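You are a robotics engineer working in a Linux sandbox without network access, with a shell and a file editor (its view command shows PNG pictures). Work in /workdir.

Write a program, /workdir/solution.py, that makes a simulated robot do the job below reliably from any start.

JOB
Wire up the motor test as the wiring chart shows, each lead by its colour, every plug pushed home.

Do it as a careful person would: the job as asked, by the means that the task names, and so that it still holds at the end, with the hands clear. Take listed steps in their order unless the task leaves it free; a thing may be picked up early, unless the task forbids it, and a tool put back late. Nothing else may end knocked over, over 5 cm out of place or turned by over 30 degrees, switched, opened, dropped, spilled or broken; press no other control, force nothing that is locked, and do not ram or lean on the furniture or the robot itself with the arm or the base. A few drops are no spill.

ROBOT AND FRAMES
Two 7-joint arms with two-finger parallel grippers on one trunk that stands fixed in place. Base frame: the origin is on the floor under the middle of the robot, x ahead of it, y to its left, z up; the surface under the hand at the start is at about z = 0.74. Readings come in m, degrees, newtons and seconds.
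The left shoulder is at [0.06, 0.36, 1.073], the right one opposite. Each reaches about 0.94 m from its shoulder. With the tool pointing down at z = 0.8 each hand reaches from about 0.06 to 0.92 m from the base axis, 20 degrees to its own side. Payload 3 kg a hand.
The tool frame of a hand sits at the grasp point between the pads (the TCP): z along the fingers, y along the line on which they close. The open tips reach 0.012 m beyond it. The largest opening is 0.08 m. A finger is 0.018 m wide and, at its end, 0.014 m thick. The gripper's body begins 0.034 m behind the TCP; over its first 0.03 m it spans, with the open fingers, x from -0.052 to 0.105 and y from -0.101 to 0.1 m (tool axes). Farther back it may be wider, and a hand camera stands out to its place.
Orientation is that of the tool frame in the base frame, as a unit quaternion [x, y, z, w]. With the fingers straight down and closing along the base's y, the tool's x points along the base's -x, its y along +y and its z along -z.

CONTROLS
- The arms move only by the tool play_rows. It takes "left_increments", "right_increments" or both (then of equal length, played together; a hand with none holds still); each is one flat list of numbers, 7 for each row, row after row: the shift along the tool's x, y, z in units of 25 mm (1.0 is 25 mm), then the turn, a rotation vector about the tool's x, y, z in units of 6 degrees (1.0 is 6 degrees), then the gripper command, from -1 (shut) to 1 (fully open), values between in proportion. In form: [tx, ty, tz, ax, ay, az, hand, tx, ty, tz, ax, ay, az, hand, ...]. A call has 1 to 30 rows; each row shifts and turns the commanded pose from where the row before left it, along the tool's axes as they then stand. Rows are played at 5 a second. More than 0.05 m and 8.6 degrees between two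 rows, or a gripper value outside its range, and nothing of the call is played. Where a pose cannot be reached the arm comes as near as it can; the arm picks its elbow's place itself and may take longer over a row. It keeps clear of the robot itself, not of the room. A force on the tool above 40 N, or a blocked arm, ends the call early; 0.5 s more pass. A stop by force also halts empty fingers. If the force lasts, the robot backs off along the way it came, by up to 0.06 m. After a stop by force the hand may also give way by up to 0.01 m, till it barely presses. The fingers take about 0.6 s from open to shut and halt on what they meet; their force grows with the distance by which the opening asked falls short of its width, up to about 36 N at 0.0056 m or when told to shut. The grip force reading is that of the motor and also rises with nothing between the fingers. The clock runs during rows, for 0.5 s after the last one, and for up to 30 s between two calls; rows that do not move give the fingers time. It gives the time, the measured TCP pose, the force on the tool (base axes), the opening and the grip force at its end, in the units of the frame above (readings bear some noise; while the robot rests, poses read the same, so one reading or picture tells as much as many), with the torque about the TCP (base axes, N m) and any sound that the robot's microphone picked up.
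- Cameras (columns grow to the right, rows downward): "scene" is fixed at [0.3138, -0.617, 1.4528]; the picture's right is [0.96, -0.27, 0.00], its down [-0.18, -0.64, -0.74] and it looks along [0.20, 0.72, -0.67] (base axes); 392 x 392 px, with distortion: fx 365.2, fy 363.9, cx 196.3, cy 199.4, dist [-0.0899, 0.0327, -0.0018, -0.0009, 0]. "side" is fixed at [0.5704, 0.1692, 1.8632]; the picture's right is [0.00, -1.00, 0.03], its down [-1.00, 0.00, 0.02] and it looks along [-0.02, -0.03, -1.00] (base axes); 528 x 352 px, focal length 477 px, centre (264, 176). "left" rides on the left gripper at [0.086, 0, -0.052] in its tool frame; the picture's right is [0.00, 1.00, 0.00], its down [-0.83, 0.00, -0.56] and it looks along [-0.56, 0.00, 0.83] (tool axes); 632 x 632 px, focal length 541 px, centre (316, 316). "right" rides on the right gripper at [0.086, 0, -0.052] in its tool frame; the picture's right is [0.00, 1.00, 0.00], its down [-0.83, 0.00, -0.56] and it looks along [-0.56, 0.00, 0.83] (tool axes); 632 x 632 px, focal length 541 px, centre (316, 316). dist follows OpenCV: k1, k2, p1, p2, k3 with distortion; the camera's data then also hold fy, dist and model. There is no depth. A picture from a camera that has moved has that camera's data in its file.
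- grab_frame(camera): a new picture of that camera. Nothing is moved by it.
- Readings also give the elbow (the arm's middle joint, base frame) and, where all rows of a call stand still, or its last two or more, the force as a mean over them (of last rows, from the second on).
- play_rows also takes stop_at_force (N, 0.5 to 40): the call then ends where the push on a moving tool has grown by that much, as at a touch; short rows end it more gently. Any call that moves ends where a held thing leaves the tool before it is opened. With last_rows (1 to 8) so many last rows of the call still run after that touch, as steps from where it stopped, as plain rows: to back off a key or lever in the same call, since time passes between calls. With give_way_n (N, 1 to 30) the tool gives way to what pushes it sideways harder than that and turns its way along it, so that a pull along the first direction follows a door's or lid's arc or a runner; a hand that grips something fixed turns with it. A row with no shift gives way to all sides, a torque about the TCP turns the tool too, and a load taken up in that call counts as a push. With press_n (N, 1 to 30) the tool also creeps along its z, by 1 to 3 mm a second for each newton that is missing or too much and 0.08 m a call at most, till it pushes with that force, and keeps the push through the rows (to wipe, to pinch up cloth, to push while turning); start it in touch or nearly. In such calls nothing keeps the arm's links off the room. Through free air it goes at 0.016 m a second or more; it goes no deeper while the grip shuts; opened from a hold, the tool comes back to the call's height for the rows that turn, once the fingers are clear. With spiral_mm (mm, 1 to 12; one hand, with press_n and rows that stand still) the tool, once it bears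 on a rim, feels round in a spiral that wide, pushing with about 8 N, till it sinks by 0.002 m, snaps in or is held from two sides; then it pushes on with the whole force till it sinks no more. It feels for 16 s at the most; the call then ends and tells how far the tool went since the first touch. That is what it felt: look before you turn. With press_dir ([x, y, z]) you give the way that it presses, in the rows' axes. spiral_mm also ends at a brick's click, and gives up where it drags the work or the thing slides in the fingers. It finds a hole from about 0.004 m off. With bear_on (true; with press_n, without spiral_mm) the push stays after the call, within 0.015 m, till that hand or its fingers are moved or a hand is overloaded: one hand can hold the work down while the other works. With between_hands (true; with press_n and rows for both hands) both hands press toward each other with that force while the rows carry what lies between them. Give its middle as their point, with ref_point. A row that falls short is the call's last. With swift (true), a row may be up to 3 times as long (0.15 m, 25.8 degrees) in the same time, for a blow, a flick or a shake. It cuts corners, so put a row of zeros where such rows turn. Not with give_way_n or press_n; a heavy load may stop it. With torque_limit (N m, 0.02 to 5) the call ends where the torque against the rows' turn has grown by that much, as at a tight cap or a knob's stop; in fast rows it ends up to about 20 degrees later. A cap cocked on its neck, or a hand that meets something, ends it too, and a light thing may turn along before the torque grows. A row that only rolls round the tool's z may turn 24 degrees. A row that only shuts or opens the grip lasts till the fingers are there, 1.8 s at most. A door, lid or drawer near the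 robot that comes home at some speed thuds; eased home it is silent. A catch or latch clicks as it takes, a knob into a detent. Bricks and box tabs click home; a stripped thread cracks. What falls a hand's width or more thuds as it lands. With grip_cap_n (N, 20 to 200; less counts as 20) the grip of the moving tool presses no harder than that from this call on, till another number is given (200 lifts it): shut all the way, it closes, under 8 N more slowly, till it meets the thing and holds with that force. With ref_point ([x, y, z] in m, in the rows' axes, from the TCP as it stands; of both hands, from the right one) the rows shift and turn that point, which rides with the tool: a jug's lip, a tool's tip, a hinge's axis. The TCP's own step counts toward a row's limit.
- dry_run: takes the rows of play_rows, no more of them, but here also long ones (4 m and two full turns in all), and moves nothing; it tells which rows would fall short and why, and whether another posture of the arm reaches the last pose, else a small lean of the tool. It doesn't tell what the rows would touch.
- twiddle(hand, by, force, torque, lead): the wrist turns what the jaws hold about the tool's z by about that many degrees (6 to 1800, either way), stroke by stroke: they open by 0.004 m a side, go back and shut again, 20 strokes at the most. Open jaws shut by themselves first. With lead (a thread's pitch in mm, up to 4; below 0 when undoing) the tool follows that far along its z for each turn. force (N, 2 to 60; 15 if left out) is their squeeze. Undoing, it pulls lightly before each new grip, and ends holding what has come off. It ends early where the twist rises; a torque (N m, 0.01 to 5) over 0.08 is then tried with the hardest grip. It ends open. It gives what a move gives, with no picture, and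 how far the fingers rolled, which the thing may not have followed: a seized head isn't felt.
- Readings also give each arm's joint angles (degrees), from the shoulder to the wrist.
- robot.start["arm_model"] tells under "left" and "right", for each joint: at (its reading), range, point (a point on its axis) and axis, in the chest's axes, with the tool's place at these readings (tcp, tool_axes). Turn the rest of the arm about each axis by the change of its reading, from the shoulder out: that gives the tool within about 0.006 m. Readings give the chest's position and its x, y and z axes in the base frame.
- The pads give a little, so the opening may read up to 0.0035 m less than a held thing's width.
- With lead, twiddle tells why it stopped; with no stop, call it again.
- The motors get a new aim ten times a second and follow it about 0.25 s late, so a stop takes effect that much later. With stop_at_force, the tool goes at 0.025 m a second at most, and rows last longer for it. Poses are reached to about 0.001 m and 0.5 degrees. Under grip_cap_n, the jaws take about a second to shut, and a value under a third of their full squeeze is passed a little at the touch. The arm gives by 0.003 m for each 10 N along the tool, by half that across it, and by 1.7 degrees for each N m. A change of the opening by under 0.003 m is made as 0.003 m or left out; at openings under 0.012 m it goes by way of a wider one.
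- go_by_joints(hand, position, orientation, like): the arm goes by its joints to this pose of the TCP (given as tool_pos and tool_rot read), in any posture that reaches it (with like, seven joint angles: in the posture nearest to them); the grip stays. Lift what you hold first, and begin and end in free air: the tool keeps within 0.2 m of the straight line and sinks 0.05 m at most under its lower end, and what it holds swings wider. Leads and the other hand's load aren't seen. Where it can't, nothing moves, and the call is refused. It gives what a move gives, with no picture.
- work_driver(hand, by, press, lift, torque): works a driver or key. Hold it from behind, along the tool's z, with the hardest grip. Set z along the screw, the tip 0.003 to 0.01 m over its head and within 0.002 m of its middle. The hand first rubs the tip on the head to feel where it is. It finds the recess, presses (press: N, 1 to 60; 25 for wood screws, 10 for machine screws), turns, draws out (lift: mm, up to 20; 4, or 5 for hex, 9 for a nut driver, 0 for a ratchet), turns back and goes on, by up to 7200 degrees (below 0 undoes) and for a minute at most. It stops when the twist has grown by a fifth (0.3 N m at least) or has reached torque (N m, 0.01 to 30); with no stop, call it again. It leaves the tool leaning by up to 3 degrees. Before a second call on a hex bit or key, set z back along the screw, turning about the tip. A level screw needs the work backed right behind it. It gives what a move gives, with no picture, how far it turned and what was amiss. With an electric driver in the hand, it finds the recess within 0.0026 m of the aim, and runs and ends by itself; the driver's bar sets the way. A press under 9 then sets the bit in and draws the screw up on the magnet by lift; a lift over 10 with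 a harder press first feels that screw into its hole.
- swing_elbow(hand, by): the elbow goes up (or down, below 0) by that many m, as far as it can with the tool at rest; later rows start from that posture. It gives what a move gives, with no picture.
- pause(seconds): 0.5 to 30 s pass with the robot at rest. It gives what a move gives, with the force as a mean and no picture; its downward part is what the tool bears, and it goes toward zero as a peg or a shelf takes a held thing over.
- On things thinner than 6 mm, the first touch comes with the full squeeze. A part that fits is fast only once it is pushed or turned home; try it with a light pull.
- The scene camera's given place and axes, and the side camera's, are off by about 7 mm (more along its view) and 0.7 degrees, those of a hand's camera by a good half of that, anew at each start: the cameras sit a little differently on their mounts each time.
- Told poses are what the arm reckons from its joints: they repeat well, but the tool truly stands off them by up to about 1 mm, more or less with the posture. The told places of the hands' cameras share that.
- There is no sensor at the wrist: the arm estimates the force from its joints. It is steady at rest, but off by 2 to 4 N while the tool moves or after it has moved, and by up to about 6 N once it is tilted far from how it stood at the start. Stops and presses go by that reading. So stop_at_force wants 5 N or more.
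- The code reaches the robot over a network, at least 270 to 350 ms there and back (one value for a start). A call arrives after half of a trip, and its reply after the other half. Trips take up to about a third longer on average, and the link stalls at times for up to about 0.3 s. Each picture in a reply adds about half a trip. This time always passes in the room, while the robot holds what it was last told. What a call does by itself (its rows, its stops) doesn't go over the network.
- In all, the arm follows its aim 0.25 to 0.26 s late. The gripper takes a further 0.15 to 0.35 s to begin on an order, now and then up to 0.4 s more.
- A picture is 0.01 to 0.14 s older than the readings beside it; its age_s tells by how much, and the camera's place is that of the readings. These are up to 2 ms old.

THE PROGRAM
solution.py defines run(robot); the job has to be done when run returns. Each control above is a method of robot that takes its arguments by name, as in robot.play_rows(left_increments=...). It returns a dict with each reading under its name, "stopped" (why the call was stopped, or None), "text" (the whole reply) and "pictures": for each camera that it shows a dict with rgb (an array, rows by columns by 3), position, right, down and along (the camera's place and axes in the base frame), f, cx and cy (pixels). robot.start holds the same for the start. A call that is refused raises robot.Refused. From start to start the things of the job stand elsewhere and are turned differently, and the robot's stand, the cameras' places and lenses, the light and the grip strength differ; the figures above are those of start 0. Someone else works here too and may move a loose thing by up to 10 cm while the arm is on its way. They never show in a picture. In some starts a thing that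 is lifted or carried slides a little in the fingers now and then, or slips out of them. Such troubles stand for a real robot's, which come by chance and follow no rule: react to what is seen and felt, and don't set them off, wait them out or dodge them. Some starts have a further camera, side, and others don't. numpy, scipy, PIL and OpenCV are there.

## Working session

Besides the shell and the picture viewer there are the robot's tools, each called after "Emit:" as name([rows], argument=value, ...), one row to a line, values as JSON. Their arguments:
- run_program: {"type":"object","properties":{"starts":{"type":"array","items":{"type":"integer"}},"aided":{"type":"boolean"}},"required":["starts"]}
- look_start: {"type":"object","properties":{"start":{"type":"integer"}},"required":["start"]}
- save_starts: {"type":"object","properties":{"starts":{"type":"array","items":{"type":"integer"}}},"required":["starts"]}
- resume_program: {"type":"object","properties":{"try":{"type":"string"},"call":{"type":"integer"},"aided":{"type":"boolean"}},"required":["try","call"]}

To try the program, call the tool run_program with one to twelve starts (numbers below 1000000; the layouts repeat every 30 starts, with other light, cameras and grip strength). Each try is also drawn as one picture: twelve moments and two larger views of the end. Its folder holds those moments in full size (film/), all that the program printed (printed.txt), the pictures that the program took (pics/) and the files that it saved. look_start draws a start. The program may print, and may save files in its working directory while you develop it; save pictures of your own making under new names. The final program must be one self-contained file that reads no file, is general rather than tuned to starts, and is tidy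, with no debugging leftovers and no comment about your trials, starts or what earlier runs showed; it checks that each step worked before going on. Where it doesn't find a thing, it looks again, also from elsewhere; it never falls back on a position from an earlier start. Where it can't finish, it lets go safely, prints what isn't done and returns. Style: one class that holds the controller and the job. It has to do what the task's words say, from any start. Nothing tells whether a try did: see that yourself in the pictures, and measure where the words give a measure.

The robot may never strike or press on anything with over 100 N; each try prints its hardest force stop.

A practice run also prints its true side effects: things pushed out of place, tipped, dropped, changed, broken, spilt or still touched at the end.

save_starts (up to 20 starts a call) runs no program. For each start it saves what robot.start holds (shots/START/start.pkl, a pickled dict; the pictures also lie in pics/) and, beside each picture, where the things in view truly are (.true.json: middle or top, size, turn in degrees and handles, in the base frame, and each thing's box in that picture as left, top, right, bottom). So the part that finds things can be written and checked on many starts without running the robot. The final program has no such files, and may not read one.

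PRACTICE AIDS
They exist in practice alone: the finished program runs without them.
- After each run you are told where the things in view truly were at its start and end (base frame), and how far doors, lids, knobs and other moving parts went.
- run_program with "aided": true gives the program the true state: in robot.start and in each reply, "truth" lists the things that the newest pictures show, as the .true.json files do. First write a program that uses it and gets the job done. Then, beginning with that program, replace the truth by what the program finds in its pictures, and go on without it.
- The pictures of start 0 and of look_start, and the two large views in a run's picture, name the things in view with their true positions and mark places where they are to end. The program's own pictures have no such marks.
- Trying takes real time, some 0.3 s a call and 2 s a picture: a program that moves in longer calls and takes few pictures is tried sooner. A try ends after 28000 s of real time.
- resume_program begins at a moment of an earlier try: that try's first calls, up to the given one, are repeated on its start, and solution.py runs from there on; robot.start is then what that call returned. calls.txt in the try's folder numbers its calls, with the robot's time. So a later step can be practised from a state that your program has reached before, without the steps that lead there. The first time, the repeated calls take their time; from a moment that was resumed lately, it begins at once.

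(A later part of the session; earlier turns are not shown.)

```bash
cd /workdir; sed -n 331,603p src/d_job.py; cat src/z_dev.py; cat build.py; cat dev/lg.sh
```

```text
        self.creep(hand, goal([*spot[:2], TABLE + depth + 0.002], attitude))
        self.set_fingers(hand, 0.05)
        del self.held[hand]
        self.laid[held.colour] = spot

    # ------------------------------------------------------------------ turning a plug in the hand

    def held_plug(self, hand):
        held, axes = self.held[hand], self.axes(hand)
        return Thing(colour=held.colour, front=self.place(hand) + axes @ held.front, axis=axes @ held.axis)

    def sight_held(self, view, plug, leeway):
        """Fits a plug that lies between a hand's fingers; tries other poses where it has slid."""
        side = view.tool_axes[:, 1]
        frame = np.column_stack([plug.axis, side, np.cross(plug.axis, side)])
        fits = []
        for slant, (slide, sag) in product((0, -20, 20), ((0, 0), (0.006, 0), (-0.006, 0), (0, 0.005), (0, -0.005))):
            axis = Rotation.from_rotvec(side * slant, degrees=True).apply(plug.axis)
            guess = Thing(colour=plug.colour, axis=axis,
                          front=self.middle(plug) + axis * (BARREL / 2 + slide) + frame[:, 2] * sag)
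            fit = self.fit_plug([view], guess, frame, (*leeway[:3], 8, leeway[4]) if slant else leeway)
            fit.score = 0.4 * fit.sides + 0.6 * fit.face
            fits.append(fit)
            if fits[0].face > 0.55 or fit.score > 0.8:
                break
        best = max(fits, key=lambda fit: fit.score)
        best = best if best.score > 0.75 else fits[0]
        note("held", len(fits), "score %.2f sides %.2f face %.2f" % (best.score, best.sides, best.face), "front", ((best.front - view.tool) @ view.tool_axes * 1000).round(1), "slant %.1f" % np.degrees(np.arctan2(*(best.axis @ view.tool_axes)[::2])), "TRUE", [((np.array(c) - view.tool) @ view.tool_axes * 1000).round(1).tolist() + [y, t] for c, y, t in true_plugs(plug.colour) if span(c, view.tool) < 0.05 and abs(c[2] - view.tool[2]) < 0.04])  #D
        return best if best.face > 0.45 else plug

    def note_held(self, hand, plug):
        axes = self.axes(hand)
        self.held[hand] = Thing(colour=plug.colour, front=(plug.front - self.place(hand)) @ axes,
                                axis=unit(plug.axis @ axes * [1, 0, 1]))

    def turn_plug(self, hand, where):
        """Has the other hand hold the pin while this one takes the barrel from behind."""
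        helper, yaw, held = OTHER[hand], 90 * SIDE[hand], self.held[hand]
        attitude = (yaw, 0, 125 - np.degrees(np.arctan2(held.axis[0], held.axis[2])))

        def at_pin(plug, back):
            tilt = bearing([-plug.axis[2], plug.axis[1] * -SIDE[hand]]) % 360 - 200
            axes = tool_axes((yaw, 0, tilt))
            return goal(plug.front + plug.axis * 0.004 - axes[:, 2] * (0.012 + back), (yaw, 0, tilt), 0.026,
                        0.045 if back else 0.02)

        wanted = Thing(front=where, axis=tool_axes((yaw, 0, 125))[:, 2])
        self.carry(hand, [goal(where - tool_axes(attitude) @ held.front, attitude, step=0.03)],
                   {helper: [at_pin(wanted, 0.2)]})
        for _ in range(3):
            plug = self.sight_held(self.look(hand), self.held_plug(hand), (3, 1, 1.5, 4, 1))
            self.note_held(hand, plug)
            self.must_move({helper: [at_pin(plug, 0.03), at_pin(plug, 0)]})
            if 0.0012 < self.set_fingers(helper, 0) < 0.0045:
                break
            self.set_fingers(helper, 0.026)
            self.move({helper: [at_pin(plug, 0.12)]})
        else:
            raise Setback(f"the pin of the {plug.colour} plug was missed")
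        try:
            self.set_fingers(hand, 0.03)
            behind = (yaw, 0, bearing([-plug.axis[2], plug.axis[1] * -SIDE[hand]]) % 360)
            self.must_move({hand: [goal(plug.front - plug.axis * PROUD, behind)]})
            plug = self.sight_held(self.look(hand), plug, (2, 1.5, 1.5, 0.2, 2))
            self.note_held(hand, plug)
            if np.abs(self.held[hand].front - [0, 0, PROUD]).max() > 0.0015:
                self.must_move({hand: [goal(plug.front - plug.axis * PROUD, behind)]})
                self.note_held(hand, plug)
        finally:
            width = self.set_fingers(hand, 0)
            self.set_fingers(helper, 0.026)
            self.move({helper: [at_pin(plug, 0.06)]})
        if not 0.009 < width < 0.0128:
            raise Setback(f"the {plug.colour} plug was not taken over")
        self.carry(hand, [goal(self.place(hand), (yaw / 2, 0, 0))], {helper: [self.parking(helper)]})

    # ------------------------------------------------------------------ plugging in

    def over(self, hand, hole, height, yaw, step=0.045):
        """The goal in which the held plug stands upright with its tip this high over the hole."""
        held = self.held[hand]
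        attitude = (yaw, 0, -np.degrees(np.arctan2(held.axis[0], held.axis[2])))
        return goal(hole + UP * height - tool_axes(attitude) @ (held.front + held.axis * PIN), attitude, step=step)

    def aim(self, hand, hole, reach):
        """Sights the held plug and the socket in one picture; gives the hole and the view."""
        view = self.look(hand)
        self.note_held(hand, self.sight_held(view, self.held_plug(hand), (1.2, 1, 1, 0.2, 1)))
        found, clearness = self.find_ring(view, hole, reach)
        note("ring", ((found - hole) * 1000).round(1), "%.2f" % clearness)  #D
        return (found if clearness > 0.08 else None), view

    def inspect_socket(self, hand, name, yaw):
        """Brings the held plug over a socket and clears that of cables; gives the place of its hole."""
        hole, rise = self.socket(name), []
        high = self.over(hand, hole, 0.97 - PROUD - PIN - hole[2], yaw)
        if self.twists(hand, high):
            self.swing_to(hand, high)
        for length in (0.014, 0.02, 0.026, None):
            self.carry(hand, rise + [self.over(hand, hole, 0.065, yaw, 0.03)])
            found, view = self.aim(hand, hole, 0.014)
            if found is None:
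                raise Moved(f"the socket {name} was not where it had been")
            hole = found
            way = self.cable_over(view, hole, set(self.laid) - {self.held[hand].colour})
            if way is None or length is None:
                return hole
            rise = self.sweep(hand, hole, yaw, way, length)

    def sweep(self, hand, hole, yaw, way, length):
        """Pushes a cable off a socket with the held plug's pin; gives the goals that lift it again."""
        def room(way):
            end = self.over(hand, hole + way * length, 0, yaw)
            return self.gap(self.hand_points(end.place, end.attitude, 0.012)).min()

        way = way if room(way) > min(0.002, room(-way)) else -way
        start, end = hole - way * 0.011, hole + way * length
        note("sweep", way, length, room(way))  #D
        self.carry(hand, [self.over(hand, start, 0.04, yaw, 0.03), self.over(hand, start, 0.012, yaw, 0.02)])
        self.move({hand: [self.over(hand, start, 0.0005, yaw, 0.004), self.over(hand, end, 0.0005, yaw, 0.004)]},
                  stop_at_force=8)
        return [self.over(hand, end - way * 0.003, 0.01, yaw, 0.005), self.over(hand, end, 0.04, yaw, 0.03)]

    def insert(self, hand, name):
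        colour = self.held[hand].colour
        yaw = self.plugging_yaw(hand, name, self.anchor(colour))
        note("insert", name, hand, "yaw", yaw)  #D
        hole = self.inspect_socket(hand, name, yaw)
        self.carry(hand, [self.over(hand, hole, 0.012, yaw, 0.02)])
        closer, view = self.aim(hand, hole, 0.004)
        hole = hole if closer is None else closer
        self.boxes[name.split()[0]].place += hole - self.socket(name)
        for mouth in self.feel_for(hand, hole, yaw, view):
            if self.press(hand, 26):
                break
            if self.tip(hand)[2] < mouth[2] - 0.0065:
                if not self.ease_home(hand, mouth, yaw):
                    self.stuck.add(name)
                break
        else:
            raise Setback(f"the {colour} plug did not find the socket {name}")
        note("home", name, name not in self.stuck, ((self.tip(hand) - hole) @ tool_axes((yaw, 0, 0)) * 1000).round(1))  #D
        self.home[name] = colour
        del self.held[hand]
        self.set_fingers(hand, 0.024)
        self.move({hand: [goal(self.place(hand) + UP * 0.03, self.attitude(hand), step=0.015),
                          goal([*self.place(hand)[:2], 0.99], self.attitude(hand))]})

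    def tip(self, hand):
        plug = self.held_plug(hand)
        return plug.front + plug.axis * PIN

    def feel_for(self, hand, hole, yaw, view):
        """Pecks round a hole with the pin; yields the place of its mouth whenever the pin sinks in.

        The picture tells the tip's place only along a slanting line of sight, so the height of a
        touch beside the hole also tells how far beside it was.
        """
        sight = self.tip(hand) - view.place
        slant = sight * [1, 1, 0] / -sight[2]
        ahead = unit(slant)
        aside = np.cross(UP, ahead)
        touches = []
        for forth, side in ((0, 0), (0, 0), (1.3, 0), (-1.3, 0), (0, 1.4), (0, -1.4), (2.6, 0), (-2.6, 0),
                            (1.3, 1.4), (-1.3, -1.4), (1.3, -1.4), (-1.3, 1.4)):
            late = min(touches, default=0)
            mouth = hole + (forth * ahead + side * aside) / 1000 + 0.7 * late * slant - UP * late
            for _ in range(2):
                self.carry(hand, [self.over(hand, mouth, 0.003, yaw, 0.005)])
                if span(self.tip(hand), mouth) < 0.0006:
                    break
            stroke = (mouth - UP * 0.0055 - self.tip(hand)) @ self.axes(hand)
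            start = self.tip(hand)  #D
            for stroke in (stroke, 0.003 * unit(stroke)):
                ran = self.play({hand: [self.row(hand, stroke / 2)] * 2}, 1)
                depth = mouth[2] - self.tip(hand)[2]
                note("peck", (forth, side), "start", ((start - mouth) * 1000).round(1), "end", ((self.tip(hand) - mouth) * 1000).round(1), "depth %.1f" % ((depth + late) * 1000), "F", self.force(hand))  #D
                if not (ran and 0.0018 < depth < 0.0047):
                    break
            if ran and depth >= 0.0047:
                yield mouth
            touches.append(depth + late)
            self.play({hand: [self.row(hand, 0.013 * UP @ self.axes(hand))]})
            if min(touches) < -0.005:
                return

    def press(self, hand, push):
        """Pushes the held plug down and takes the load off again; tells whether it snapped home."""
        way = (-UP @ self.axes(hand)).tolist()
        self.play({hand: [self.row(hand)] * 8}, press_n=push, press_dir=way)
        snapped = "snap" in str(self.state.get("heard"))
        note("press", push, snapped, self.tip(hand), "F", self.force(hand), "w", self.width(hand))  #D
        self.play({hand: [self.row(hand)] * 4}, press_n=4, press_dir=way)
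        return snapped

    def ease_home(self, hand, mouth, yaw):
        """Lets a plug that binds in its socket right itself, takes it anew and presses again."""
        for _ in range(3):
            standing = Thing(colour=self.held[hand].colour, axis=-UP,
                             front=np.append(mouth[:2], self.held_plug(hand).front[2]))
            self.set_fingers(hand, 0.018)
            standing = self.sight_held(self.look(hand), standing, (2, 1.5, 1, 2, 2))
            self.move({hand: [goal(standing.front + UP * PROUD, (yaw, 0, 0))]})
            if self.set_fingers(hand, 0) < 0.007:
                raise Setback(f"the {standing.colour} plug fell out of its socket")
            self.note_held(hand, standing)
            if self.press(hand, 30):
                return True
        return False

    # ------------------------------------------------------------------ the job

    def wire(self, colour):
        """Brings one loose plug of this colour into a socket, or to where the other hand can."""
        sockets = self.open_sockets(colour)
        grasp = self.pick(colour)
        hand = grasp.hand
        name = min(sockets, key=lambda n: (not self.reaches(hand, self.socket(n)),
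                                           n in BACK_ROW, span(self.socket(n), self.shoulder(hand))))
        if len(sockets) == 2:
            where = self.lay_out(hand, self.socket(name), [n for n in sockets if n != name or not grasp.direct])
        else:
            where = self.turning_place(hand, self.anchor(colour) + [-0.15, -0.04 * SIDE[hand], 0])
        if grasp.direct:
            self.turn_plug(hand, where)
            self.insert(hand, name)
        else:
            self.put_down(hand)

    def recover(self):
        """Lays down what is held and lifts the hands."""
        for hand in SIDE:
            if hand in self.held and self.width(hand) < 0.007:
                del self.held[hand]
            if hand not in self.held:
                self.opening[hand] = max(self.opening[hand], 0.024)
            self.rise(hand, 0.95)
        for hand in list(self.held):
            self.put_down(hand)

    def next_lead(self, setbacks):
        """The front sockets come first, as the cables fall toward the robot; a troublesome lead waits."""
        leads = [colour for colour in LEADS if self.open_sockets(colour) and setbacks[colour] < 6]
        return min(leads, default=None, key=lambda colour: (
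            setbacks[colour] // 3, len(self.open_sockets(colour)),
            sum(name in BACK_ROW for name in self.chart[colour]), span(*map(self.socket, self.chart[colour]))))

    def work(self):
        setbacks, surveyed = dict.fromkeys([None, *LEADS], 0), False
        for _ in range(40):
            colour = None
            try:
                self.recover()
                if not surveyed:
                    self.survey()
                    surveyed = True
                colour = self.next_lead(setbacks)
                if sum(setbacks.values()) >= DEV_SETBACKS or self.state["clock"] > 1300:  #D
                    break  #D
                if colour is None:
                    break
                note("=====", colour, self.open_sockets(colour))  #D
                self.wire(colour)
            except Setback as setback:
                note("SETBACK", setback)  #D
                setbacks[colour] += 1
                surveyed = surveyed and not isinstance(setback, Moved)
                if setbacks[None] > 3:
                    break
        self.recover()
        self.photograph({hand: self.viewpoint(np.array([0.56, y, LYING]), 0.48, tilt=5) for hand, y in zip(SIDE, (0.22, -0.12))})  #D
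        self.clear_hands()
        print("not plugged:", [name for colour in self.chart for name in self.open_sockets(colour)], self.stuck)
import os, pickle, time, builtins  #D
np.set_printoptions(precision=4, suppress=True, linewidth=250)  #D
_LOG = open("log.txt", "a") if "/runs/" in os.getcwd() else None  #D
_TAPE = [None]  #D
def note(*a):  #D
    t = _TAPE[0]  #D
    s = " ".join(str(x) for x in a).replace("array", "").replace("np.float64", "").replace("np.float32", "")  #D
    builtins.print(("%3d %4.0f " % (t.n, t.clock) if t else "") + s, file=_LOG, flush=True)  #D
class Tape:  #D
    def __init__(s, robot, replay=None, upto=0):  #D
        s.r, s.n, s.clock, s.upto, s.truth = robot, 0, 0, upto, None  #D
        s.Refused = robot.Refused if robot else KeyError  #D
        s.old = []  #D
        if replay:  #D
            f = open(replay + "/tape.pkl", "rb")  #D
            try:  #D
                while len(s.old) <= upto: s.old.append(pickle.load(f))  #D
            except EOFError: pass  #D
        s.out = open("tape.pkl", "wb") if robot else None  #D
        s.start = s.keep("start", {}, None if replay else robot.start)  #D
        _TAPE[0] = s  #D
    def keep(s, name, kw, reply):  #D
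        if reply is None:  #D
            name0, kw, packed = s.old[s.n]  #D
            assert name0 == name, (s.n, name0, name)  #D
            reply = packed if isinstance(packed, str) else dict(packed, pictures={k: dict(p, rgb=cv2.imdecode(p["rgb"], 1)) for k, p in packed.get("pictures", {}).items()})  #D
        else:  #D
            packed = reply if isinstance(reply, str) else dict(reply, pictures={k: dict(p, rgb=cv2.imencode(".png", p["rgb"])[1]) for k, p in (reply.get("pictures") or {}).items()})  #D
        if s.out: pickle.dump((name, kw, packed), s.out); s.out.flush()  #D
        if isinstance(reply, str): raise s.Refused(reply)  #D
        s.clock = reply.get("clock", s.clock) or s.clock; s.truth = reply.get("truth", s.truth)  #D
        return reply  #D
    def __getattr__(s, name):  #D
        def call(**kw):  #D
            s.n += 1  #D
            if s.n <= s.upto and s.n < len(s.old): return s.keep(name, kw, None)  #D
            if s.r is None: raise SystemExit("end of tape")  #D
            try: reply = getattr(s.r, name)(**kw)  #D
            except s.Refused as e: reply = str(e)  #D
            return s.keep(name, kw, reply)  #D
        return call  #D
def true_plugs(colour):  #D
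    t = _TAPE[0]  #D
    return [(x["centre"], x["yaw"] - 90, x["tilt"]) for x in (t and t.truth or []) if x["name"] == colour + " plug"]  #D
DEV_SETBACKS = 3  #D
import sys,glob,re
mode=sys.argv[1] if len(sys.argv)>1 else 'dev'
src=''.join(open(f).read() for f in sorted(glob.glob('/workdir/src/*.py')))
if mode=='final':
    src=''.join(l for l in src.splitlines(True) if not l.rstrip().endswith('#D')).rstrip()+'\n'
else:
    rep='%r, %d'%('/workdir/runs/'+sys.argv[2],int(sys.argv[3])) if len(sys.argv)>3 else 'None'
    src+='\ndef run(robot):\n    try: Wiring(Tape(robot, %s)).%s()\n    except Exception:\n        import traceback; note(traceback.format_exc()); raise\n'%(rep,'survey' if mode=='survey' else 'work')
open('/workdir/dev/sol.py','w').write(src)
if mode!='lib': open('/workdir/solution.py','w').write(src)
compile(src,'s','exec'); print(len(src.splitlines()),'lines')
#!/bin/bash
# usage: lg.sh run from to [pattern to drop]
awk -v a=$2 -v b=$3 '$1+0>=a && $1+0<=b' /workdir/runs/$1/log.txt | grep -v "${4:- box \|dots\|chart\|{.bla}" | cut -c1-${5:-190}
```

```bash
cd /workdir; dev/lg.sh 018_start1 0 140 ' box \|dots\|chart\|{.bla' 200 | head -120; ls runs/018_start1 | head -20
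```

```text
  1    2    move left [0.5746 0.47   1.1541] [ 0.  0. 22.] err [-0.2  0.8 -0.3] F [ 0.8  0.1 -1. ] w 0.0439 q [ -4   9  -7  93  -3 100 -11]
  1    2    move right [ 0.5746 -0.36    1.1541] [ 0.  0. 22.] err [0.2 0.3 0.3] F [1.1 0.9 0.2] w 0.0439 q [  3   6  -3  95   0 100   0]
  4    6    move left [0.6346 0.24   1.1541] [ 0.  0. 22.] err [ 0.6 -1.2 -0.1] F [ 1.9  2.  -1.7] w 0.0439 q [  9  21   2  75   3 105  11]
  4    6    move right [ 0.6346 -0.1     1.1541] [ 0.  0. 22.] err [ 0.6 -0.2 -0.4] F [0.3 0.3 0.8] w 0.0439 q [ 18  31   6  60   6 109  24]
  7   10    move left [0.3542 0.2    1.1171] [0. 0. 3.] err [ 1.  -0.5  0.2] F [-0.1 -0.2  1.1] w 0.0439 q [ 16 -39  10 147   8  75  22]
  7   10    move right [ 0.3542 -0.14    1.1171] [0. 0. 3.] err [1.2 1.8 1. ] F [-0.4 -0.7 -0.2] w 0.0439 q [ 22 -33  12 142   8  73  30]
  9   10 calibrate left [-0.96 -0.88  4.64 -0.12] 0.41 [1. 1. 1.] [152. 121.  82.]
  9   10 calibrate right [ 6.33 -1.14  3.62  0.41] 0.4 [1.01 1.01 0.99] [138. 110.  76.]
 10   24    swing right [ 0.42 -0.48  1.1 ] [90.  0.  0.] [ -17  -31   -2  145   -1   66 -108] None
 11   27    move left [0.6096 0.0845 1.1944] [-12.   0. -12.] err [-0.9 -0.9 -0.6] F [-0.2  0.1  0.3] w 0.0439 q [ 14   2  14 101  -4  65  17]
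 12   27 ===== green ['stand D', 'voltmeter POS']
 13   31    move left [0.587  0.2842 0.8552] [-26.   0.   0.] err [0.1 0.6 0.4] F [0.1 1.7 0.3] w 0.02 q [  4  18   4 131  -2  31 -17]
 14   31 grasp green left [0.589  0.2846 0.755 ] [-26.   0.   0.] cost 1.7 score 0.88 [0.589  0.2846 0.7458] 154 TRUE [([0.585, 0.286, 0.746], -206.0, 90), ([0.567, 0.25, 0.746], -206.0, 90)]
 15   33    move left [0.589  0.2846 0.79  ] [-26.   0.   0.] err [ 0.3  0.1 -0.3] F [-0.4  0.1  0.5] w 0.02 q [  5  27   3 129  -4  24 -15]
 16   36    move left [0.589  0.2846 0.755 ] [-26.   0.   0.] err [ 0.4 -0.  -0.2] F [1.4 1.5 2.5] w 0.02 q [  5  32   2 128  -4  19 -15]
 17   37    fingers left 0 0.0104 33.3
 18   40    move left [0.6249 0.2671 0.97  ] [-26.   0.   0.] err [-0.6  0.2 -0.5] F [ 1.5  1.1 -2.7] w 0.0104 q [  4  11   5 120  -1  49 -16]
 19   42    swing left [0.6249 0.2671 0.97  ] [35.  0.  0.] [  9  11   0 120   0  49  44] None
 19   42 spot [0.36  0.18  0.746] cost 0.0 room 0.147 apart 0.115 anchor 0.242
 20   48    move left [0.3171 0.2057 1.22  ] [20.  0.  0.] err [ 0.7 -3.8  0.7] F [-0.3  0.8  2.5] w 0.0109 q [ 16 -47  10 137   7  90  44]
 21   51    move left [0.4738 0.1232 1.0291] [90.  0. 35.] err [ 0.2  1.2 -0.4] F [-0.2  1.4  0.1] w 0.0109 q [  9 -13  12 144  51  48  76]
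 21   51    move right [ 0.4738 -0.1018  1.0872] [ 90.   0. -75.] err [-0.3  0.  -0.4] F [-1.6 -3.8 -1.1] w 0.026 q [  16  -11   -4  144   86   70 -131]
 22   51 held 15 score 0.23 sides 0.33 face 0.17 front [14.8  1.5  8.8] slant 87.0 TRUE [[6.3, 0.0, 12.6, -81.0, 161]]
 23   54    move right [0.474  0.0926 1.0349] [ 90.   0. -75.] err [-1.   0.5 -0.2] F [-0.5 -3.  -0.1] w 0.026 q [  28    8   10  130  108   53 -138]
 24   56    fingers right 0 0.0 25.8
 25   57    fingers right 0.026 0.026 0.0
 26   59    move right [ 0.474  -0.0234  1.0658] [ 90.   0. -75.] err [ 0.1 -0.3  0.1] F [-1.3  0.4 -1.4] w 0.026 q [  20   -5    3  141   96   63 -134]
 27   59 held 15 score 0.23 sides 0.33 face 0.17 front [14.9  1.5  8.8] slant 87.2 TRUE [[6.8, -0.1, 13.0, -81.0, 161]]
 28   62    move right [0.4739 0.0922 1.035 ] [ 90.   0. -75.] err [-0.5  0.1 -0. ] F [-1.5 -3.9 -1.6] w 0.026 q [  27    8   10  129  107   53 -137]
 29   63    fingers right 0 0.0 26.2
 30   65    fingers right 0.026 0.026 0.1
 31   66    move right [ 0.4739 -0.0238  1.0658] [ 90.   0. -75.] err [-0.9 -0.1 -0.4] F [ 0.4 -1.5 -0.3] w 0.026 q [  20   -5    4  141   97   63 -134]
 32   66 held 15 score 0.23 sides 0.32 face 0.17 front [14.7  1.3  9.1] slant 87.5 TRUE [[6.9, -0.1, 13.0, -81.0, 161]]
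 33   69    move right [0.4739 0.0923 1.0349] [ 90.   0. -75.] err [ 0.6 -0.1  0.2] F [-1.3 -3.7 -0.9] w 0.026 q [  26    8   11  129  108   53 -138]
 34   71    fingers right 0 0.0 25.8
 35   73    fingers right 0.026 0.026 0.0
 36   74    move right [ 0.4739 -0.0237  1.0658] [ 90.   0. -75.] err [0.2 0.5 0.2] F [-0.7  0.  -2.5] w 0.026 q [  19   -5    4  140   96   64 -134]
 36   74 SETBACK the pin of the green plug was missed
 36   74 spot [ 0.36  -0.06   0.746] cost 0.0 room 0.141 apart 0.132 anchor 0.240
 37   78    swing right [ 0.42 -0.48  1.1 ] [90.  0.  0.] [ -18  -31   -1  145    0   66 -108] None
 38   81    move left [ 0.36  -0.06   0.795] [38.  0.  0.] err [-0.3 -1.1  0.3] F [-0.3  0.3  0.4] w 0.0109 q [ 31  26  20 132 -23  24 108]
 39   83 STOP stopped in row 7 (left hand): the force on the tool changed by as much as was asked; the commanded pose now lies on the row's line, as far along as the tool got
 39   83    move left [ 0.36  -0.06   0.757] [38.  0.  0.] err [ 0.2 -2.  22.7] F [0.2 0.3 4.6] w 0.0109 q [ 38  28  14 132 -17  22 104]
 40   85 STOP stopped in row 3 (left hand): the force on the tool changed by as much as was asked; the commanded pose now lies on the row's line, as far along as the tool got
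 40   85    move left [ 0.36  -0.06   0.757] [38.  0.  0.] err [ 0.5 -1.6 17.8] F [-0.3 -1.7  3.7] w 0.0109 q [ 39  29  13 132 -17  21 104]
 41   86    fingers left 0.05 0.0499 0.0
 41   86 ===== green ['stand D', 'voltmeter POS']
 42   89    move left [ 0.3601 -0.0601  0.97  ] [37.  0.  0.] err [-1.1 -0.6 -0.8] F [1.1 1.1 1.3] w 0.0499 q [ 33   3  22 132  -1  46  93]
 43   95    swing left [0.42 0.48 1.1 ] [-90.   0.   0.] [ -17  -31   -2  145   -1   66 -108] None
 44  100    swing right [ 0.3382 -0.06    1.0511] [ 0.  0. 15.] [ 59 -17 -15 138   6  69  42] None
 45  101    move right [ 0.3382 -0.06    1.0511] [ 0.  0. 15.] err [ 0.3 -0.6 -0.2] F [1.8 0.4 0. ] w 0.0439 q [ 59 -17 -15 138   7  70  42]
 47  103    move right [ 0.3882 -0.12    1.0511] [ 0.  0. 15.] err [0.3 0.2 0.4] F [-0.3  1.3  0.3] w 0.0439 q [ 54 -17 -20 137   3  71  34]
 49  108    swing right [ 0.42 -0.48  1.1 ] [90.  0.  0.] [ -17  -31   -1  145   -1   66 -108] None
 50  112    swing left [0.3882 0.22   1.0511] [ 0.  0. 15.] [ 21 -24   0 144   5  74  19] None
 51  114    move left [0.3882 0.22   1.0511] [ 0.  0. 15.] err [ 0.1  0.  -0.4] F [1.7 2.8 0.7] w 0.0439 q [ 21 -24   0 144   5  74  18]
 53  119    swing left [0.42 0.48 1.1 ] [-90.   0.   0.] [ -16  -31   -2  145   -1   66 -108] None
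 54  124    move right [0.2863 0.2286 0.8552] [79.  0.  0.] err [-2.7 -0.9 -0.7] F [1.  2.  1.8] w 0.02 q [ 28  41  45 108 -39  48  14]
 55  124 grasp green right [0.2864 0.2293 0.7551] [79.  0.  0.] cost 9.7 score 0.92 [0.2864 0.2293 0.7459] 79 TRUE [([0.359, -0.049, 0.746], -85.0, 90), ([0.287, 0.232, 0.746], 79.0, 90)]
 56  126    move right [0.2864 0.2293 0.7901] [79.  0.  0.] err [-0.2  0.2 -0.5] F [-0.1  0.8  1.7] w 0.02 q [ 32  48  39 105 -43  43  16]
 57  128    move right [0.2864 0.2293 0.7551] [79.  0.  0.] err [0.1 0.  0.2] F [0.7 0.1 0.7] w 0.02 q [ 35  51  36 104 -46  40  18]
 58  130    fingers right 0 0.0104 32.7
 59  133    move right [0.2787 0.19   0.97  ] [79.  0.  0.] err [0.6 0.6 0.1] F [ 0.6 -0.4 -0.8] w 0.0104 q [ 15  25  58 115 -26  54   6]
 60  136    swing right [0.2787 0.19   0.97  ] [-35.   0.   0.] [ 68  14   1 116   0  50 103] None
 60  136 spot [0.36  0.04  0.746] cost 0.0 room 0.140 apart 0.215 anchor 0.243
 61  141    move right [0.33 0.   1.22] [-20.   0.   0.] err [-2.1 -0.7 -0.2] F [ 0.8 -0.5  1.7] w 0.0104 q [ 60 -20  -5 118  -2  82  75]
 61  141 spot [ 0.36  -0.2    0.746] cost 0.0 room 0.153 apart 0.068 anchor 0.240
 62  144    move right [ 0.36   -0.2     0.7954] [-64.   0.   0.] err [-0.2  0.5  0.3] F [0.1 0.9 0.7] w 0.0104 q [ 43   8 -11 165  15   7  82]
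 63  146    move right [ 0.36   -0.2     0.7574] [-64.   0.   0.] err [ 0.7  0.3 -1. ] F [0.3 0.7 2. ] w 0.0104 q [ 33  18   1 162  22   0  75]
 64  148    fingers right 0.05 0.0504 0.1
 65  150    move right [ 0.3607 -0.1998  0.95  ] [-64.   0.   0.] err [-0.8  0.3  0.3] F [ 1.2 -1.4 -0.2] w 0.0504 q [ 46 -27 -20 164 -14  42 102]
 65  150 ===== green ['stand D', 'voltmeter POS']
 66  153    swing right [ 0.3382 -0.2     1.0511] [ 0.  0. 15.] [ 26 -31   0 150   7  75  24] None
 67  155    move right [ 0.3382 -0.2     1.0511] [ 0.  0. 15.] err [0.  0.1 0. ] F [-0.8  0.9  1. ] w 0.0445 q [ 26 -31   0 150   7  75  24]
 69  160    swing right [ 0.355  -0.2025  0.97  ] [114.   0.   0.] [   2  -33   29  164   21   48 -101] None
 70  161    move right [ 0.355  -0.2025  0.8552] [114.   0.   0.] err [-0.4  0.4  0. ] F [-0.1 -0.9  4.5] w 0.0203 q [ -3  -9  35 168  14  20 -96]
 71  161 grasp green right [ 0.3542 -0.2024  0.755 ] [115.   0.   0.] cost 1.8 score 0.77 [ 0.3542 -0.2024  0.7458] -65 TRUE [([0.297, -0.066, 0.746], -228.0, 90), ([0.356, -0.205, 0.746], -248.0, 90)
 72  164    move right [ 0.3542 -0.2024  0.79  ] [115.   0.   0.] err [1.5 0.  0.7] F [ 0.9 -0.1  3.7] w 0.0203 q [  1  10  19 165 -30   7 -65]
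 73  166    move right [ 0.3542 -0.2024  0.755 ] [115.   0.   0.] err [-0.6 -0.1 -1.2] F [-0.2  0.7  2.9] w 0.0203 q [ 18  19   0 161 -44   0 -53]
 74  168    fingers right 0 0.0107 32.7
 75  171    move right [ 0.3374 -0.1661  0.97  ] [115.   0.   0.] err [ 0.  -0.2 -0.8] F [ 0.6 -0.7  0.6] w 0.0107 q [  3 -34  35 163  25  49 -98]
 76  176    swing right [ 0.3374 -0.1661  0.97  ] [-35.   0.   0.] [  6 -33  32 163  22  48  53] None
 76  176 spot [0.36  0.04  0.746] cost 0.0 room 0.140 apart 0.215 anchor 0.243
 77  180    move right [0.33 0.   1.22] [-20.   0.   0.] err [0.9 0.1 0.7] F [1.  0.6 2.3] w 0.0107 q [  9 -25  35 117  14  84  60]
 78  184    move right [ 0.4779 -0.1198  1.0285] [-90.   0.  35.] err [-0.6 -0.4 -0.8] F [-1.1 -2.1 -0.6] w 0.0107 q [ -2 -13  23 143  53  49  75]
 78  184    move left [0.4779 0.1044 1.0872] [-90.   0. -75.] err [ 0.6  0.6 -0.1] F [-0.2  2.4 -0.4] w 0.026 q [  16  -11   -4  144   86   71 -131]
 79  184 held 1 score 0.90 sides 0.75 face 1.00 front [11.7  0.5  8. ] slant 93.8 TRUE [[2.4, 0.7, 7.4, -174.0, 125]]
 80  186    move left [ 0.4779 -0.0916  1.0341] [-90.   0. -71.] err [-0.4 -0.2  0.1] F [0.7 2.2 0. ] w 0.026 q [  28    7   10  128  104   50 -135]
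 81  188    fingers left 0 0.0023 32.4
 82  190    fingers right 0.03 0.0296 0.0
 83  193    move right [ 0.4772 -0.1224  1.0146] [-90.   0. 129.] err [0.3 0.  0.4] F [-0.3 -1.  -0.6] w 0.0296 q [-10  30  13 137  99 121  15]
 84  193 held 1 score 1.00 sides 1.00 face 1.00 front [-0.4  0.4 22.7] slant 0.1 TRUE [[1.0, 0.5, 11.6, -174.0, 125]]
 85  194    move right [ 0.4777 -0.1208  1.0157] [-90.   0. 129.] err [0.5 0.3 0.2] F [-0.9 -0.7 -1.9] w 0.0296 q [-10  30  14 137  99 121  15]
 86  196    fingers right 0 0.0112 33.1
 87  198    fingers left 0.026 0.0263 0.0
 88  199    move left [ 0.4779 -0.033   1.0543] [-90.   0. -71.] err [-0.1 -1.   0.2] F [0.4 0.7 0.6] w 0.0263 q [  25    0    7  135   99   55 -132]
 89  204    move right [ 0.4781 -0.1207  1.0156] [-45.   0.   0.] err [-0.1  0.2  0.3] F [1.1 0.8 0.7] w 0.0112 q [  7  -8  22 136   4  51  72]
 89  204    move left [0.42 0.48 1.1 ] [-90.   0.   0.] err [ 0.5  0.3 -0.2] F [ 0.6 -0.7  0.4] w 0.0263 q [ -14  -31   -4  145   -2   66 -107]
 89  204 insert voltmeter POS right yaw 180.0
 90  210    swing right [ 0.5287 -0.1355  0.9696] [180.   0.   0.] [  11    3   15  131   -1   46 -154] None
 91  211    move right [ 0.5287 -0.1355  0.8906] [180.   0.   0.] err [ 0.3 -0.   0.1] F [ 1.6 -0.6  1.4] w 0.0112 q [  11   12   14  133   -5   35 -151]
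 92  211 held 1 score 0.95 sides 0.87 face 1.00 front [-0.9  0.1 22.8] slant -0.1 TRUE [[2.0, -0.5, 10.7, -95.0, 3]]
 92  211 ring [-0.9 -0.8  0. ] 0.37
 93  214    move right [ 0.5287 -0.1359  0.8398] [180.   0.   0.] err [ 0.   0.4 -0.4] F [ 1.1 -0.3  2.7] w 0.0112 q [  12   19   13  134   -8   28 -149]
 94  214 held 1 score 0.91 sides 0.78 face 1.00 front [-1.4  0.  22.7] slant -0.1 TRUE [[1.3, -0.4, 10.4, -95.0, 3]]
 94  214 ring [-0.1  0.7  0. ] 0.27
 95  216    move right [ 0.5291 -0.1352  0.8307] [180.   0.   0.] err [ 0.4 -0.3  0.2] F [-0.2 -0.8  1.3] w 0.0112 q [  12   20   12  133   -9   27 -148]
 96  217 peck (0, 0) start [ 0.4 -0.4  3.2] end [-0.8  0.2 -5.5] depth 5.5 F [-1.9  1.3  5.7]
 97  219 press 26 False [ 0.5282 -0.1348  0.7809] F [-8.  -1.6 25.2] w 0.0112
 99  223    fingers right 0.018 0.0182 0.1
100  223 held 15 score 0.57 sides 0.93 face 0.33 front [-1.8  0.2 20.7] slant -2.4 TRUE [[0.8, -0.1, 8.5, -96.0, 4]]
101  225    move right [ 0.5277 -0.1352  0.8159] [180.   0.   0.] err [-0.7  0.1 -0. ] F [ 1.7 -1.   2.3] w 0.0182 q [  13   22   12  133  -11   25 -147]
102  226    fingers right 0 0.0112 33.2
103  228 press 30 False [ 0.5285 -0.1348  0.779 ] F [-8.8 -3.  29.3] w 0.0112
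105  232    fingers right 0.018 0.0182 0.1
106  232 held 15 score 0.48 sides 0.86 face 0.22 front [-0.8  0.3 21.3] slant -3.8 TRUE [[2.0, 0.1, 6.2, -97.0, 3]]
107  233    move right [ 0.5277 -0.1352  0.8139] [180.   0.   0.] err [ 0.1 -0.3 -0.1] F [0.2 0.4 1.4] w 0.0182 q [  12   23   12  133  -10   25 -147]
108  235    fingers right 0 0.0112 33.2
109  238 press 30 False [ 0.5288 -0.135   0.7762] F [-6.6 -2.1 29.9] w 0.0112
111  241    fingers right 0.018 0.0182 0.0
112  241 held 15 score 0.36 sides 0.82 face 0.06 front [-1.1 -0.3 22. ] slant -1.6 TRUE [[1.1, -0.6, 5.5, -99.0, 2]]
calls.txt
film
film.png
log.txt
pics
printed.txt
solution.py
tape.pkl
```

```bash
cd /workdir; dev/lg.sh 018_start7 0 260 ' box \|dots\|chart\|{.bla\|   move\|   swing\|   fingers' 200 | head -120; cat dev/pk.py; cat dev/h.py; cat dev/ed.py
```

```text
  9    9 calibrate left [ 3.45  4.02  3.69 -0.54] 0.42 [0.96 0.99 1.05] [123.  96.  61.]
  9    9 calibrate right [-0.01  0.27 -0.37  0.34] 0.41 [0.98 1.01 1.  ] [162. 126.  86.]
 12   25 ===== green ['stand D', 'voltmeter POS']
 14   29 grasp green left [0.4871 0.1952 0.7551] [-31.   0.   0.] cost 1.1 score 0.96 [0.4871 0.1952 0.7459] 149 TRUE [([0.504, 0.233, 0.746], -210.0, 90), ([0.484, 0.198, 0.746], -210.0, 90)]
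 19   41 spot [ 0.34  -0.04   0.746] cost 0.0 room 0.207 apart 0.060 anchor 0.240
 22   49 held 1 score 0.79 sides 0.68 face 0.86 front [13.4  1.6  8.2] slant 91.4 TRUE [[3.3, 0.6, 7.7, -89.0, 127]]
 27   59 held 1 score 0.97 sides 0.93 face 1.00 front [-1.8  1.4 21.5] slant -0.1 TRUE [[-1.3, 0.1, 10.4, -89.0, 127]]
 32   69 insert stand D left yaw -165.0
 35   77 held 1 score 0.87 sides 0.67 face 1.00 front [-0.9  0.5 22.1] slant -0.1 TRUE [[0.9, -1.3, 11.3, 14.0, 1]]
 35   77 ring [1.1 0.  0. ] 0.28
 37   79 held 1 score 0.93 sides 0.82 face 1.00 front [-1.3  0.9 22.2] slant -0.1 TRUE [[1.0, -0.7, 11.9, 14.0, 1]]
 37   79 ring [ 0.  -0.6  0. ] 0.35
 40   83 peck (0, 0) start [ 0.1 -0.5  2.8] end [ 0.3 -0.1 -1.7] depth 1.7 F [-3.4  2.7 10.1]
 44   88 peck (0, 0) start [-0.4 -0.1  3.6] end [-0.2 -0.  -3.8] depth 5.5 F [-4.5  1.1  5.5]
 45   89 peck (0, 0) start [-0.4 -0.1  3.6] end [-0.3 -0.1 -6.9] depth 8.6 F [-3.8  1.8  6. ]
 46   92 press 26 True [0.5746 0.0102 0.7577] F [-8.9  7.1 25. ] w 0.011
 47   94 home stand D True [-1.1  0.4 15.3]
 49   97 ===== green ['voltmeter POS']
 57  117 grasp green left [0.4212 0.0587 0.755 ] [-26.   0.   0.] cost 1.6 score 0.87 [0.4212 0.0587 0.7458] 154 TRUE [([0.418, 0.061, 0.746], -206.0, 90), ([0.576, 0.013, 0.783], 13.0, 0)]
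 64  132 held 1 score 0.84 sides 0.61 face 1.00 front [13.4  1.3  8.4] slant 90.6 TRUE [[3.5, 0.4, 7.9, -70.0, 125]]
 69  141 held 1 score 0.99 sides 0.96 face 1.00 front [-1.4  0.1 22.9] slant 0.1 TRUE [[-0.4, -1.0, 11.0, -70.0, 125]]
 74  151 insert voltmeter POS left yaw -180.0
 77  159 held 1 score 0.83 sides 0.75 face 0.89 front [-0.2  0.7 20.5] slant -0.0 TRUE [[1.9, -1.0, 9.9, -30.0, 0]]
 77  159 ring [-2.2  0.1  0. ] 0.37
 79  161 held 1 score 0.86 sides 0.64 face 1.00 front [-0.6  0.6 20.8] slant -0.0 TRUE [[1.8, -1.1, 10.6, -30.0, 0]]
 79  161 ring [-0.6 -0.2  0. ] 0.41
 81  164 peck (0, 0) start [0.1 0.4 2.4] end [-0.   0.1 -2.2] depth 2.2 F [-0.1  3.3  8.9]
 82  166 peck (0, 0) start [0.1 0.4 2.4] end [ 0.1  0.1 -2.2] depth 2.2 F [-2.   5.7 14.3]
 85  169 peck (0, 0) start [ 0.2 -0.1  3.1] end [ 0.9  0.1 -2.8] depth 5.0 F [1.4 3.6 5.8]
 86  171 peck (0, 0) start [ 0.2 -0.1  3.1] end [ 0.6  0.1 -6.3] depth 8.5 F [1.6 2.5 3.7]
 87  173 press 26 True [ 0.5784 -0.1373  0.7758] F [-5.5  8.8 26.3] w 0.0112
 88  175 home voltmeter POS True [-0.3 -0.2 15.1]
 90  179 ===== purple ['stand C', 'voltmeter NEG']
 94  188 grasp purple right [ 0.6714 -0.2705  0.7553] [-25.   0.   0.] cost 2.0 score 0.87 [ 0.6714 -0.2705  0.7461] 155 TRUE []
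 98  197 spot [0.44  0.12  0.746] cost 0.0 room 0.122 apart 0.089 anchor 0.240
101  206 held 1 score 0.66 sides 0.64 face 0.67 front [14.3 -0.1  8.9] slant 90.3 TRUE []
106  215 held 1 score 0.97 sides 0.93 face 1.00 front [-1.4 -0.5 21.3] slant 0.0 TRUE []
110  224 insert voltmeter NEG right yaw 180.0
113  232 held 1 score 0.90 sides 0.75 face 1.00 front [-1.6 -0.2 22.8] slant 0.0 TRUE []
113  232 ring [0.  1.6 0. ] 0.35
115  234 held 1 score 0.90 sides 0.75 face 1.00 front [-2.8 -0.2 23.1] slant -0.0 TRUE []
115  234 ring [-0.1  0.2  0. ] 0.28
118  239 peck (0, 0) start [ 0.1 -0.4  2.9] end [ 0.3 -0.1 -2.3] depth 2.3 F [-2.2  0.7  4.5]
119  240 peck (0, 0) start [ 0.1 -0.4  2.9] end [ 0.3 -0.1 -2.3] depth 2.3 F [-3.1 -1.7 11.9]
123  245 peck (0, 0) start [-0.3  0.2  2.9] end [-0.3  0.  -3.9] depth 6.2 F [-1.3  0.6  3.7]
124  246 peck (0, 0) start [-0.3  0.2  2.9] end [-0.4  0.  -7.4] depth 9.7 F [-1.6  2.   2.3]
125  248 press 26 True [ 0.5669 -0.0805  0.7748] F [-7.9 -3.5 25.5] w 0.0109
126  250 home voltmeter NEG True [-1.6 -0.  16.1]
128  254 ===== purple ['stand C']
134  267 grasp purple left [0.4274 0.0751 0.7551] [-57.   0.   0.] cost 1.1 score 0.96 [0.4274 0.0751 0.7459] 123 TRUE []
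141  281 held 1 score 0.84 sides 0.61 face 1.00 front [13.1  0.9 10.1] slant 90.1 TRUE []
146  291 held 1 score 0.94 sides 0.86 face 1.00 front [-1.2  1.7 23.2] slant 0.2 TRUE []
151  302 insert stand C left yaw -118.65113408968293
154  309 held 1 score 0.91 sides 0.78 face 1.00 front [-0.6  0.5 21.2] slant 0.1 TRUE []
154  309 ring [1.6 0.3 0. ] 0.05
154  309 SETBACK the socket stand C was not where it had been
155  311 spot [0.36  0.04  0.746] cost 0.0 room 0.193 apart 0.080 anchor 0.241
172  342 ===== purple ['stand C']
178  360 grasp purple left [0.3653 0.09   0.7551] [58.  0.  0.] cost 3.4 score 0.69 [0.3653 0.09   0.7459] -110 TRUE []
184  372 held 1 score 0.81 sides 0.54 face 1.00 front [12.2  0.7  8.8] slant 91.7 TRUE []
189  382 held 1 score 0.99 sides 0.96 face 1.00 front [-2.   0.1 22.9] slant 0.2 TRUE []
194  392 insert stand C left yaw -118.64311530878564
197  399 held 1 score 0.92 sides 0.81 face 1.00 front [-0.7  0.8 20.2] slant 0.2 TRUE []
197  399 ring [ 2.8 -0.4  0. ] 0.05
197  399 SETBACK the socket stand C was not where it had been
198  401 spot [ 0.36  -0.08   0.746] cost 0.0 room 0.176 apart 0.080 anchor 0.235
215  434 ===== purple ['stand C']
221  455 grasp purple left [ 0.3515 -0.086   0.7551] [-180.    0.    0.] cost 2.7 score 0.67 [ 0.3515 -0.086   0.7459] 0 TRUE []
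228  473 held 1 score 0.83 sides 0.57 face 1.00 front [13.6  0.6  9. ] slant 90.3 TRUE []
233  482 held 1 score 0.93 sides 0.82 face 1.00 front [-2.2  3.2 23.1] slant 0.1 TRUE []
238  493 insert stand C left yaw -118.61384004976685
241  500 held 1 score 0.91 sides 0.77 face 1.00 front [-0.9  0.3 20.4] slant -0.2 TRUE []
241  500 ring [ 1.8 -0.5  0. ] 0.05
241  500 SETBACK the socket stand C was not where it had been
242  502 spot [0.38  0.08  0.746] cost 0.0 room 0.176 apart 0.098 anchor 0.242
from h import *
# usage: pk.py out cols size run:n,n run:n
out,cols,size=sys.argv[1],int(sys.argv[2]),int(sys.argv[3]); ims=[]
for a in sys.argv[4:]:
    run,ns=a.split(':'); 
    for s in shots(run,[int(x) for x in ns.split(',')]):
        im=cv2.resize(s.rgb.astype('u1')[...,::-1].copy(),(size,size),interpolation=cv2.INTER_AREA)
        cv2.putText(im,'%s %d %s'%(run,s.n,s.hand[0]),(5,16),0,0.5,(0,255,255),1); ims.append(im)
while len(ims)%cols: ims.append(ims[0]*0)
cv2.imwrite(out,np.vstack([np.hstack(ims[i:i+cols]) for i in range(0,len(ims),cols)]))
import sys; sys.path.insert(0,'/workdir/dev')
import sol
from sol import *
from mont import mont
def quiet(): sol.note=lambda *a:None
def surveyed(run):
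    f='/workdir/runs/%s/w.pkl'%run
    w=Wiring(Tape(None,'/workdir/runs/'+run,9999))
    if os.path.exists(f):
        d=pickle.load(open(f,'rb')); w.cameras,w.boxes,w.chart=d[:3]; w.overview=[w.develop(s) for s in shots(run)[:6]]
    else:
        w.survey(); pickle.dump((w.cameras,w.boxes,w.chart),open(f,'wb'))
    return w
def tape(run):
    f=open('/workdir/runs/%s/tape.pkl'%run,'rb'); o=[]
    try:
        while 1: o.append(pickle.load(f))
    except Exception: return o
def shots(run,only=None):
    o=[]
    for n,(name,kw,r) in enumerate(tape(run)):
        if isinstance(r,str): continue
        if name!='grab_frame': st=r; continue
        h=kw['camera']; p=r['pictures'][h]
        if only is not None and n not in only or h not in SIDE: continue
        o.append(Thing(n=n,hand=h,rgb=cv2.imdecode(p['rgb'],1).astype('f4'),focal=p['f'],centre=np.array([p['cx'],p['cy']])-0.5,place=np.array(p['position']),axes=np.array([p[k] for k in('right','down','along')]).T,tool=np.array(st[h+'_tool_pos']),tool_axes=Rotation.from_quat(st[h+'_tool_rot']).as_matrix(),width=st[h+'_opening'],truth=r.get('truth')))
    return o
def topview(views,res=0.002,z=TABLE):
    G=lattice(np.arange(0.95,0.2,-res),np.arange(0.75,-0.65,-res),z); m=0;c=1e-6
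    for v in views:
        wh=pixels(v,G); wt=sample(v.free,wh)[...,None]*np.exp(-((wh-v.centre)**2).sum(2,keepdims=True)/90**2).astype('f8')*1e20
        m=m+wt*sample(v.rgb,wh)*400/np.median(v.rgb.sum(2)); c=c+wt
    return np.clip(m/c,0,255).astype('u1')[...,::-1].copy(),G
def sub(f, old, new, cnt=1):
    s=open(f).read(); assert s.count(old)>=1, old; open(f,'w').write(s.replace(old,new,cnt))
def between(f, a, b, new):
    s=open(f).read(); i=s.index(a); j=s.index(b,i) if b else len(s); open(f,'w').write(s[:i]+new+s[j:])
A='/workdir/src/a_head.py'; B='/workdir/src/b_motion.py'; D='/workdir/src/d_job.py'; C='/workdir/src/c_vision.py'; Z='/workdir/src/z_dev.py'
```

```bash
cd /workdir/dev; python3 pk.py ../v/a.png 3 520 018_start1:14,22,27,100 018_start7:154,197; cd ..; dev/lg.sh 018_start1 112 260 ' box \|dots\|chart\|{.bla\|   move\|   swing\|   fingers' 200 | head -60
```

```text
112  241 held 15 score 0.36 sides 0.82 face 0.06 front [-1.1 -0.3 22. ] slant -1.6 TRUE [[1.1, -0.6, 5.5, -99.0, 2]]
115  246 press 30 True [ 0.5281 -0.135   0.7716] F [-8.6 -2.2 29.8] w 0.0112
116  248 home voltmeter POS True [ 0.3 -0.2 19.3]
118  252 ===== green ['stand D']
145  308 SETBACK no green plug could be found and taken
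145  308 ===== green ['stand D']
170  358 SETBACK no green plug could be found and taken
```

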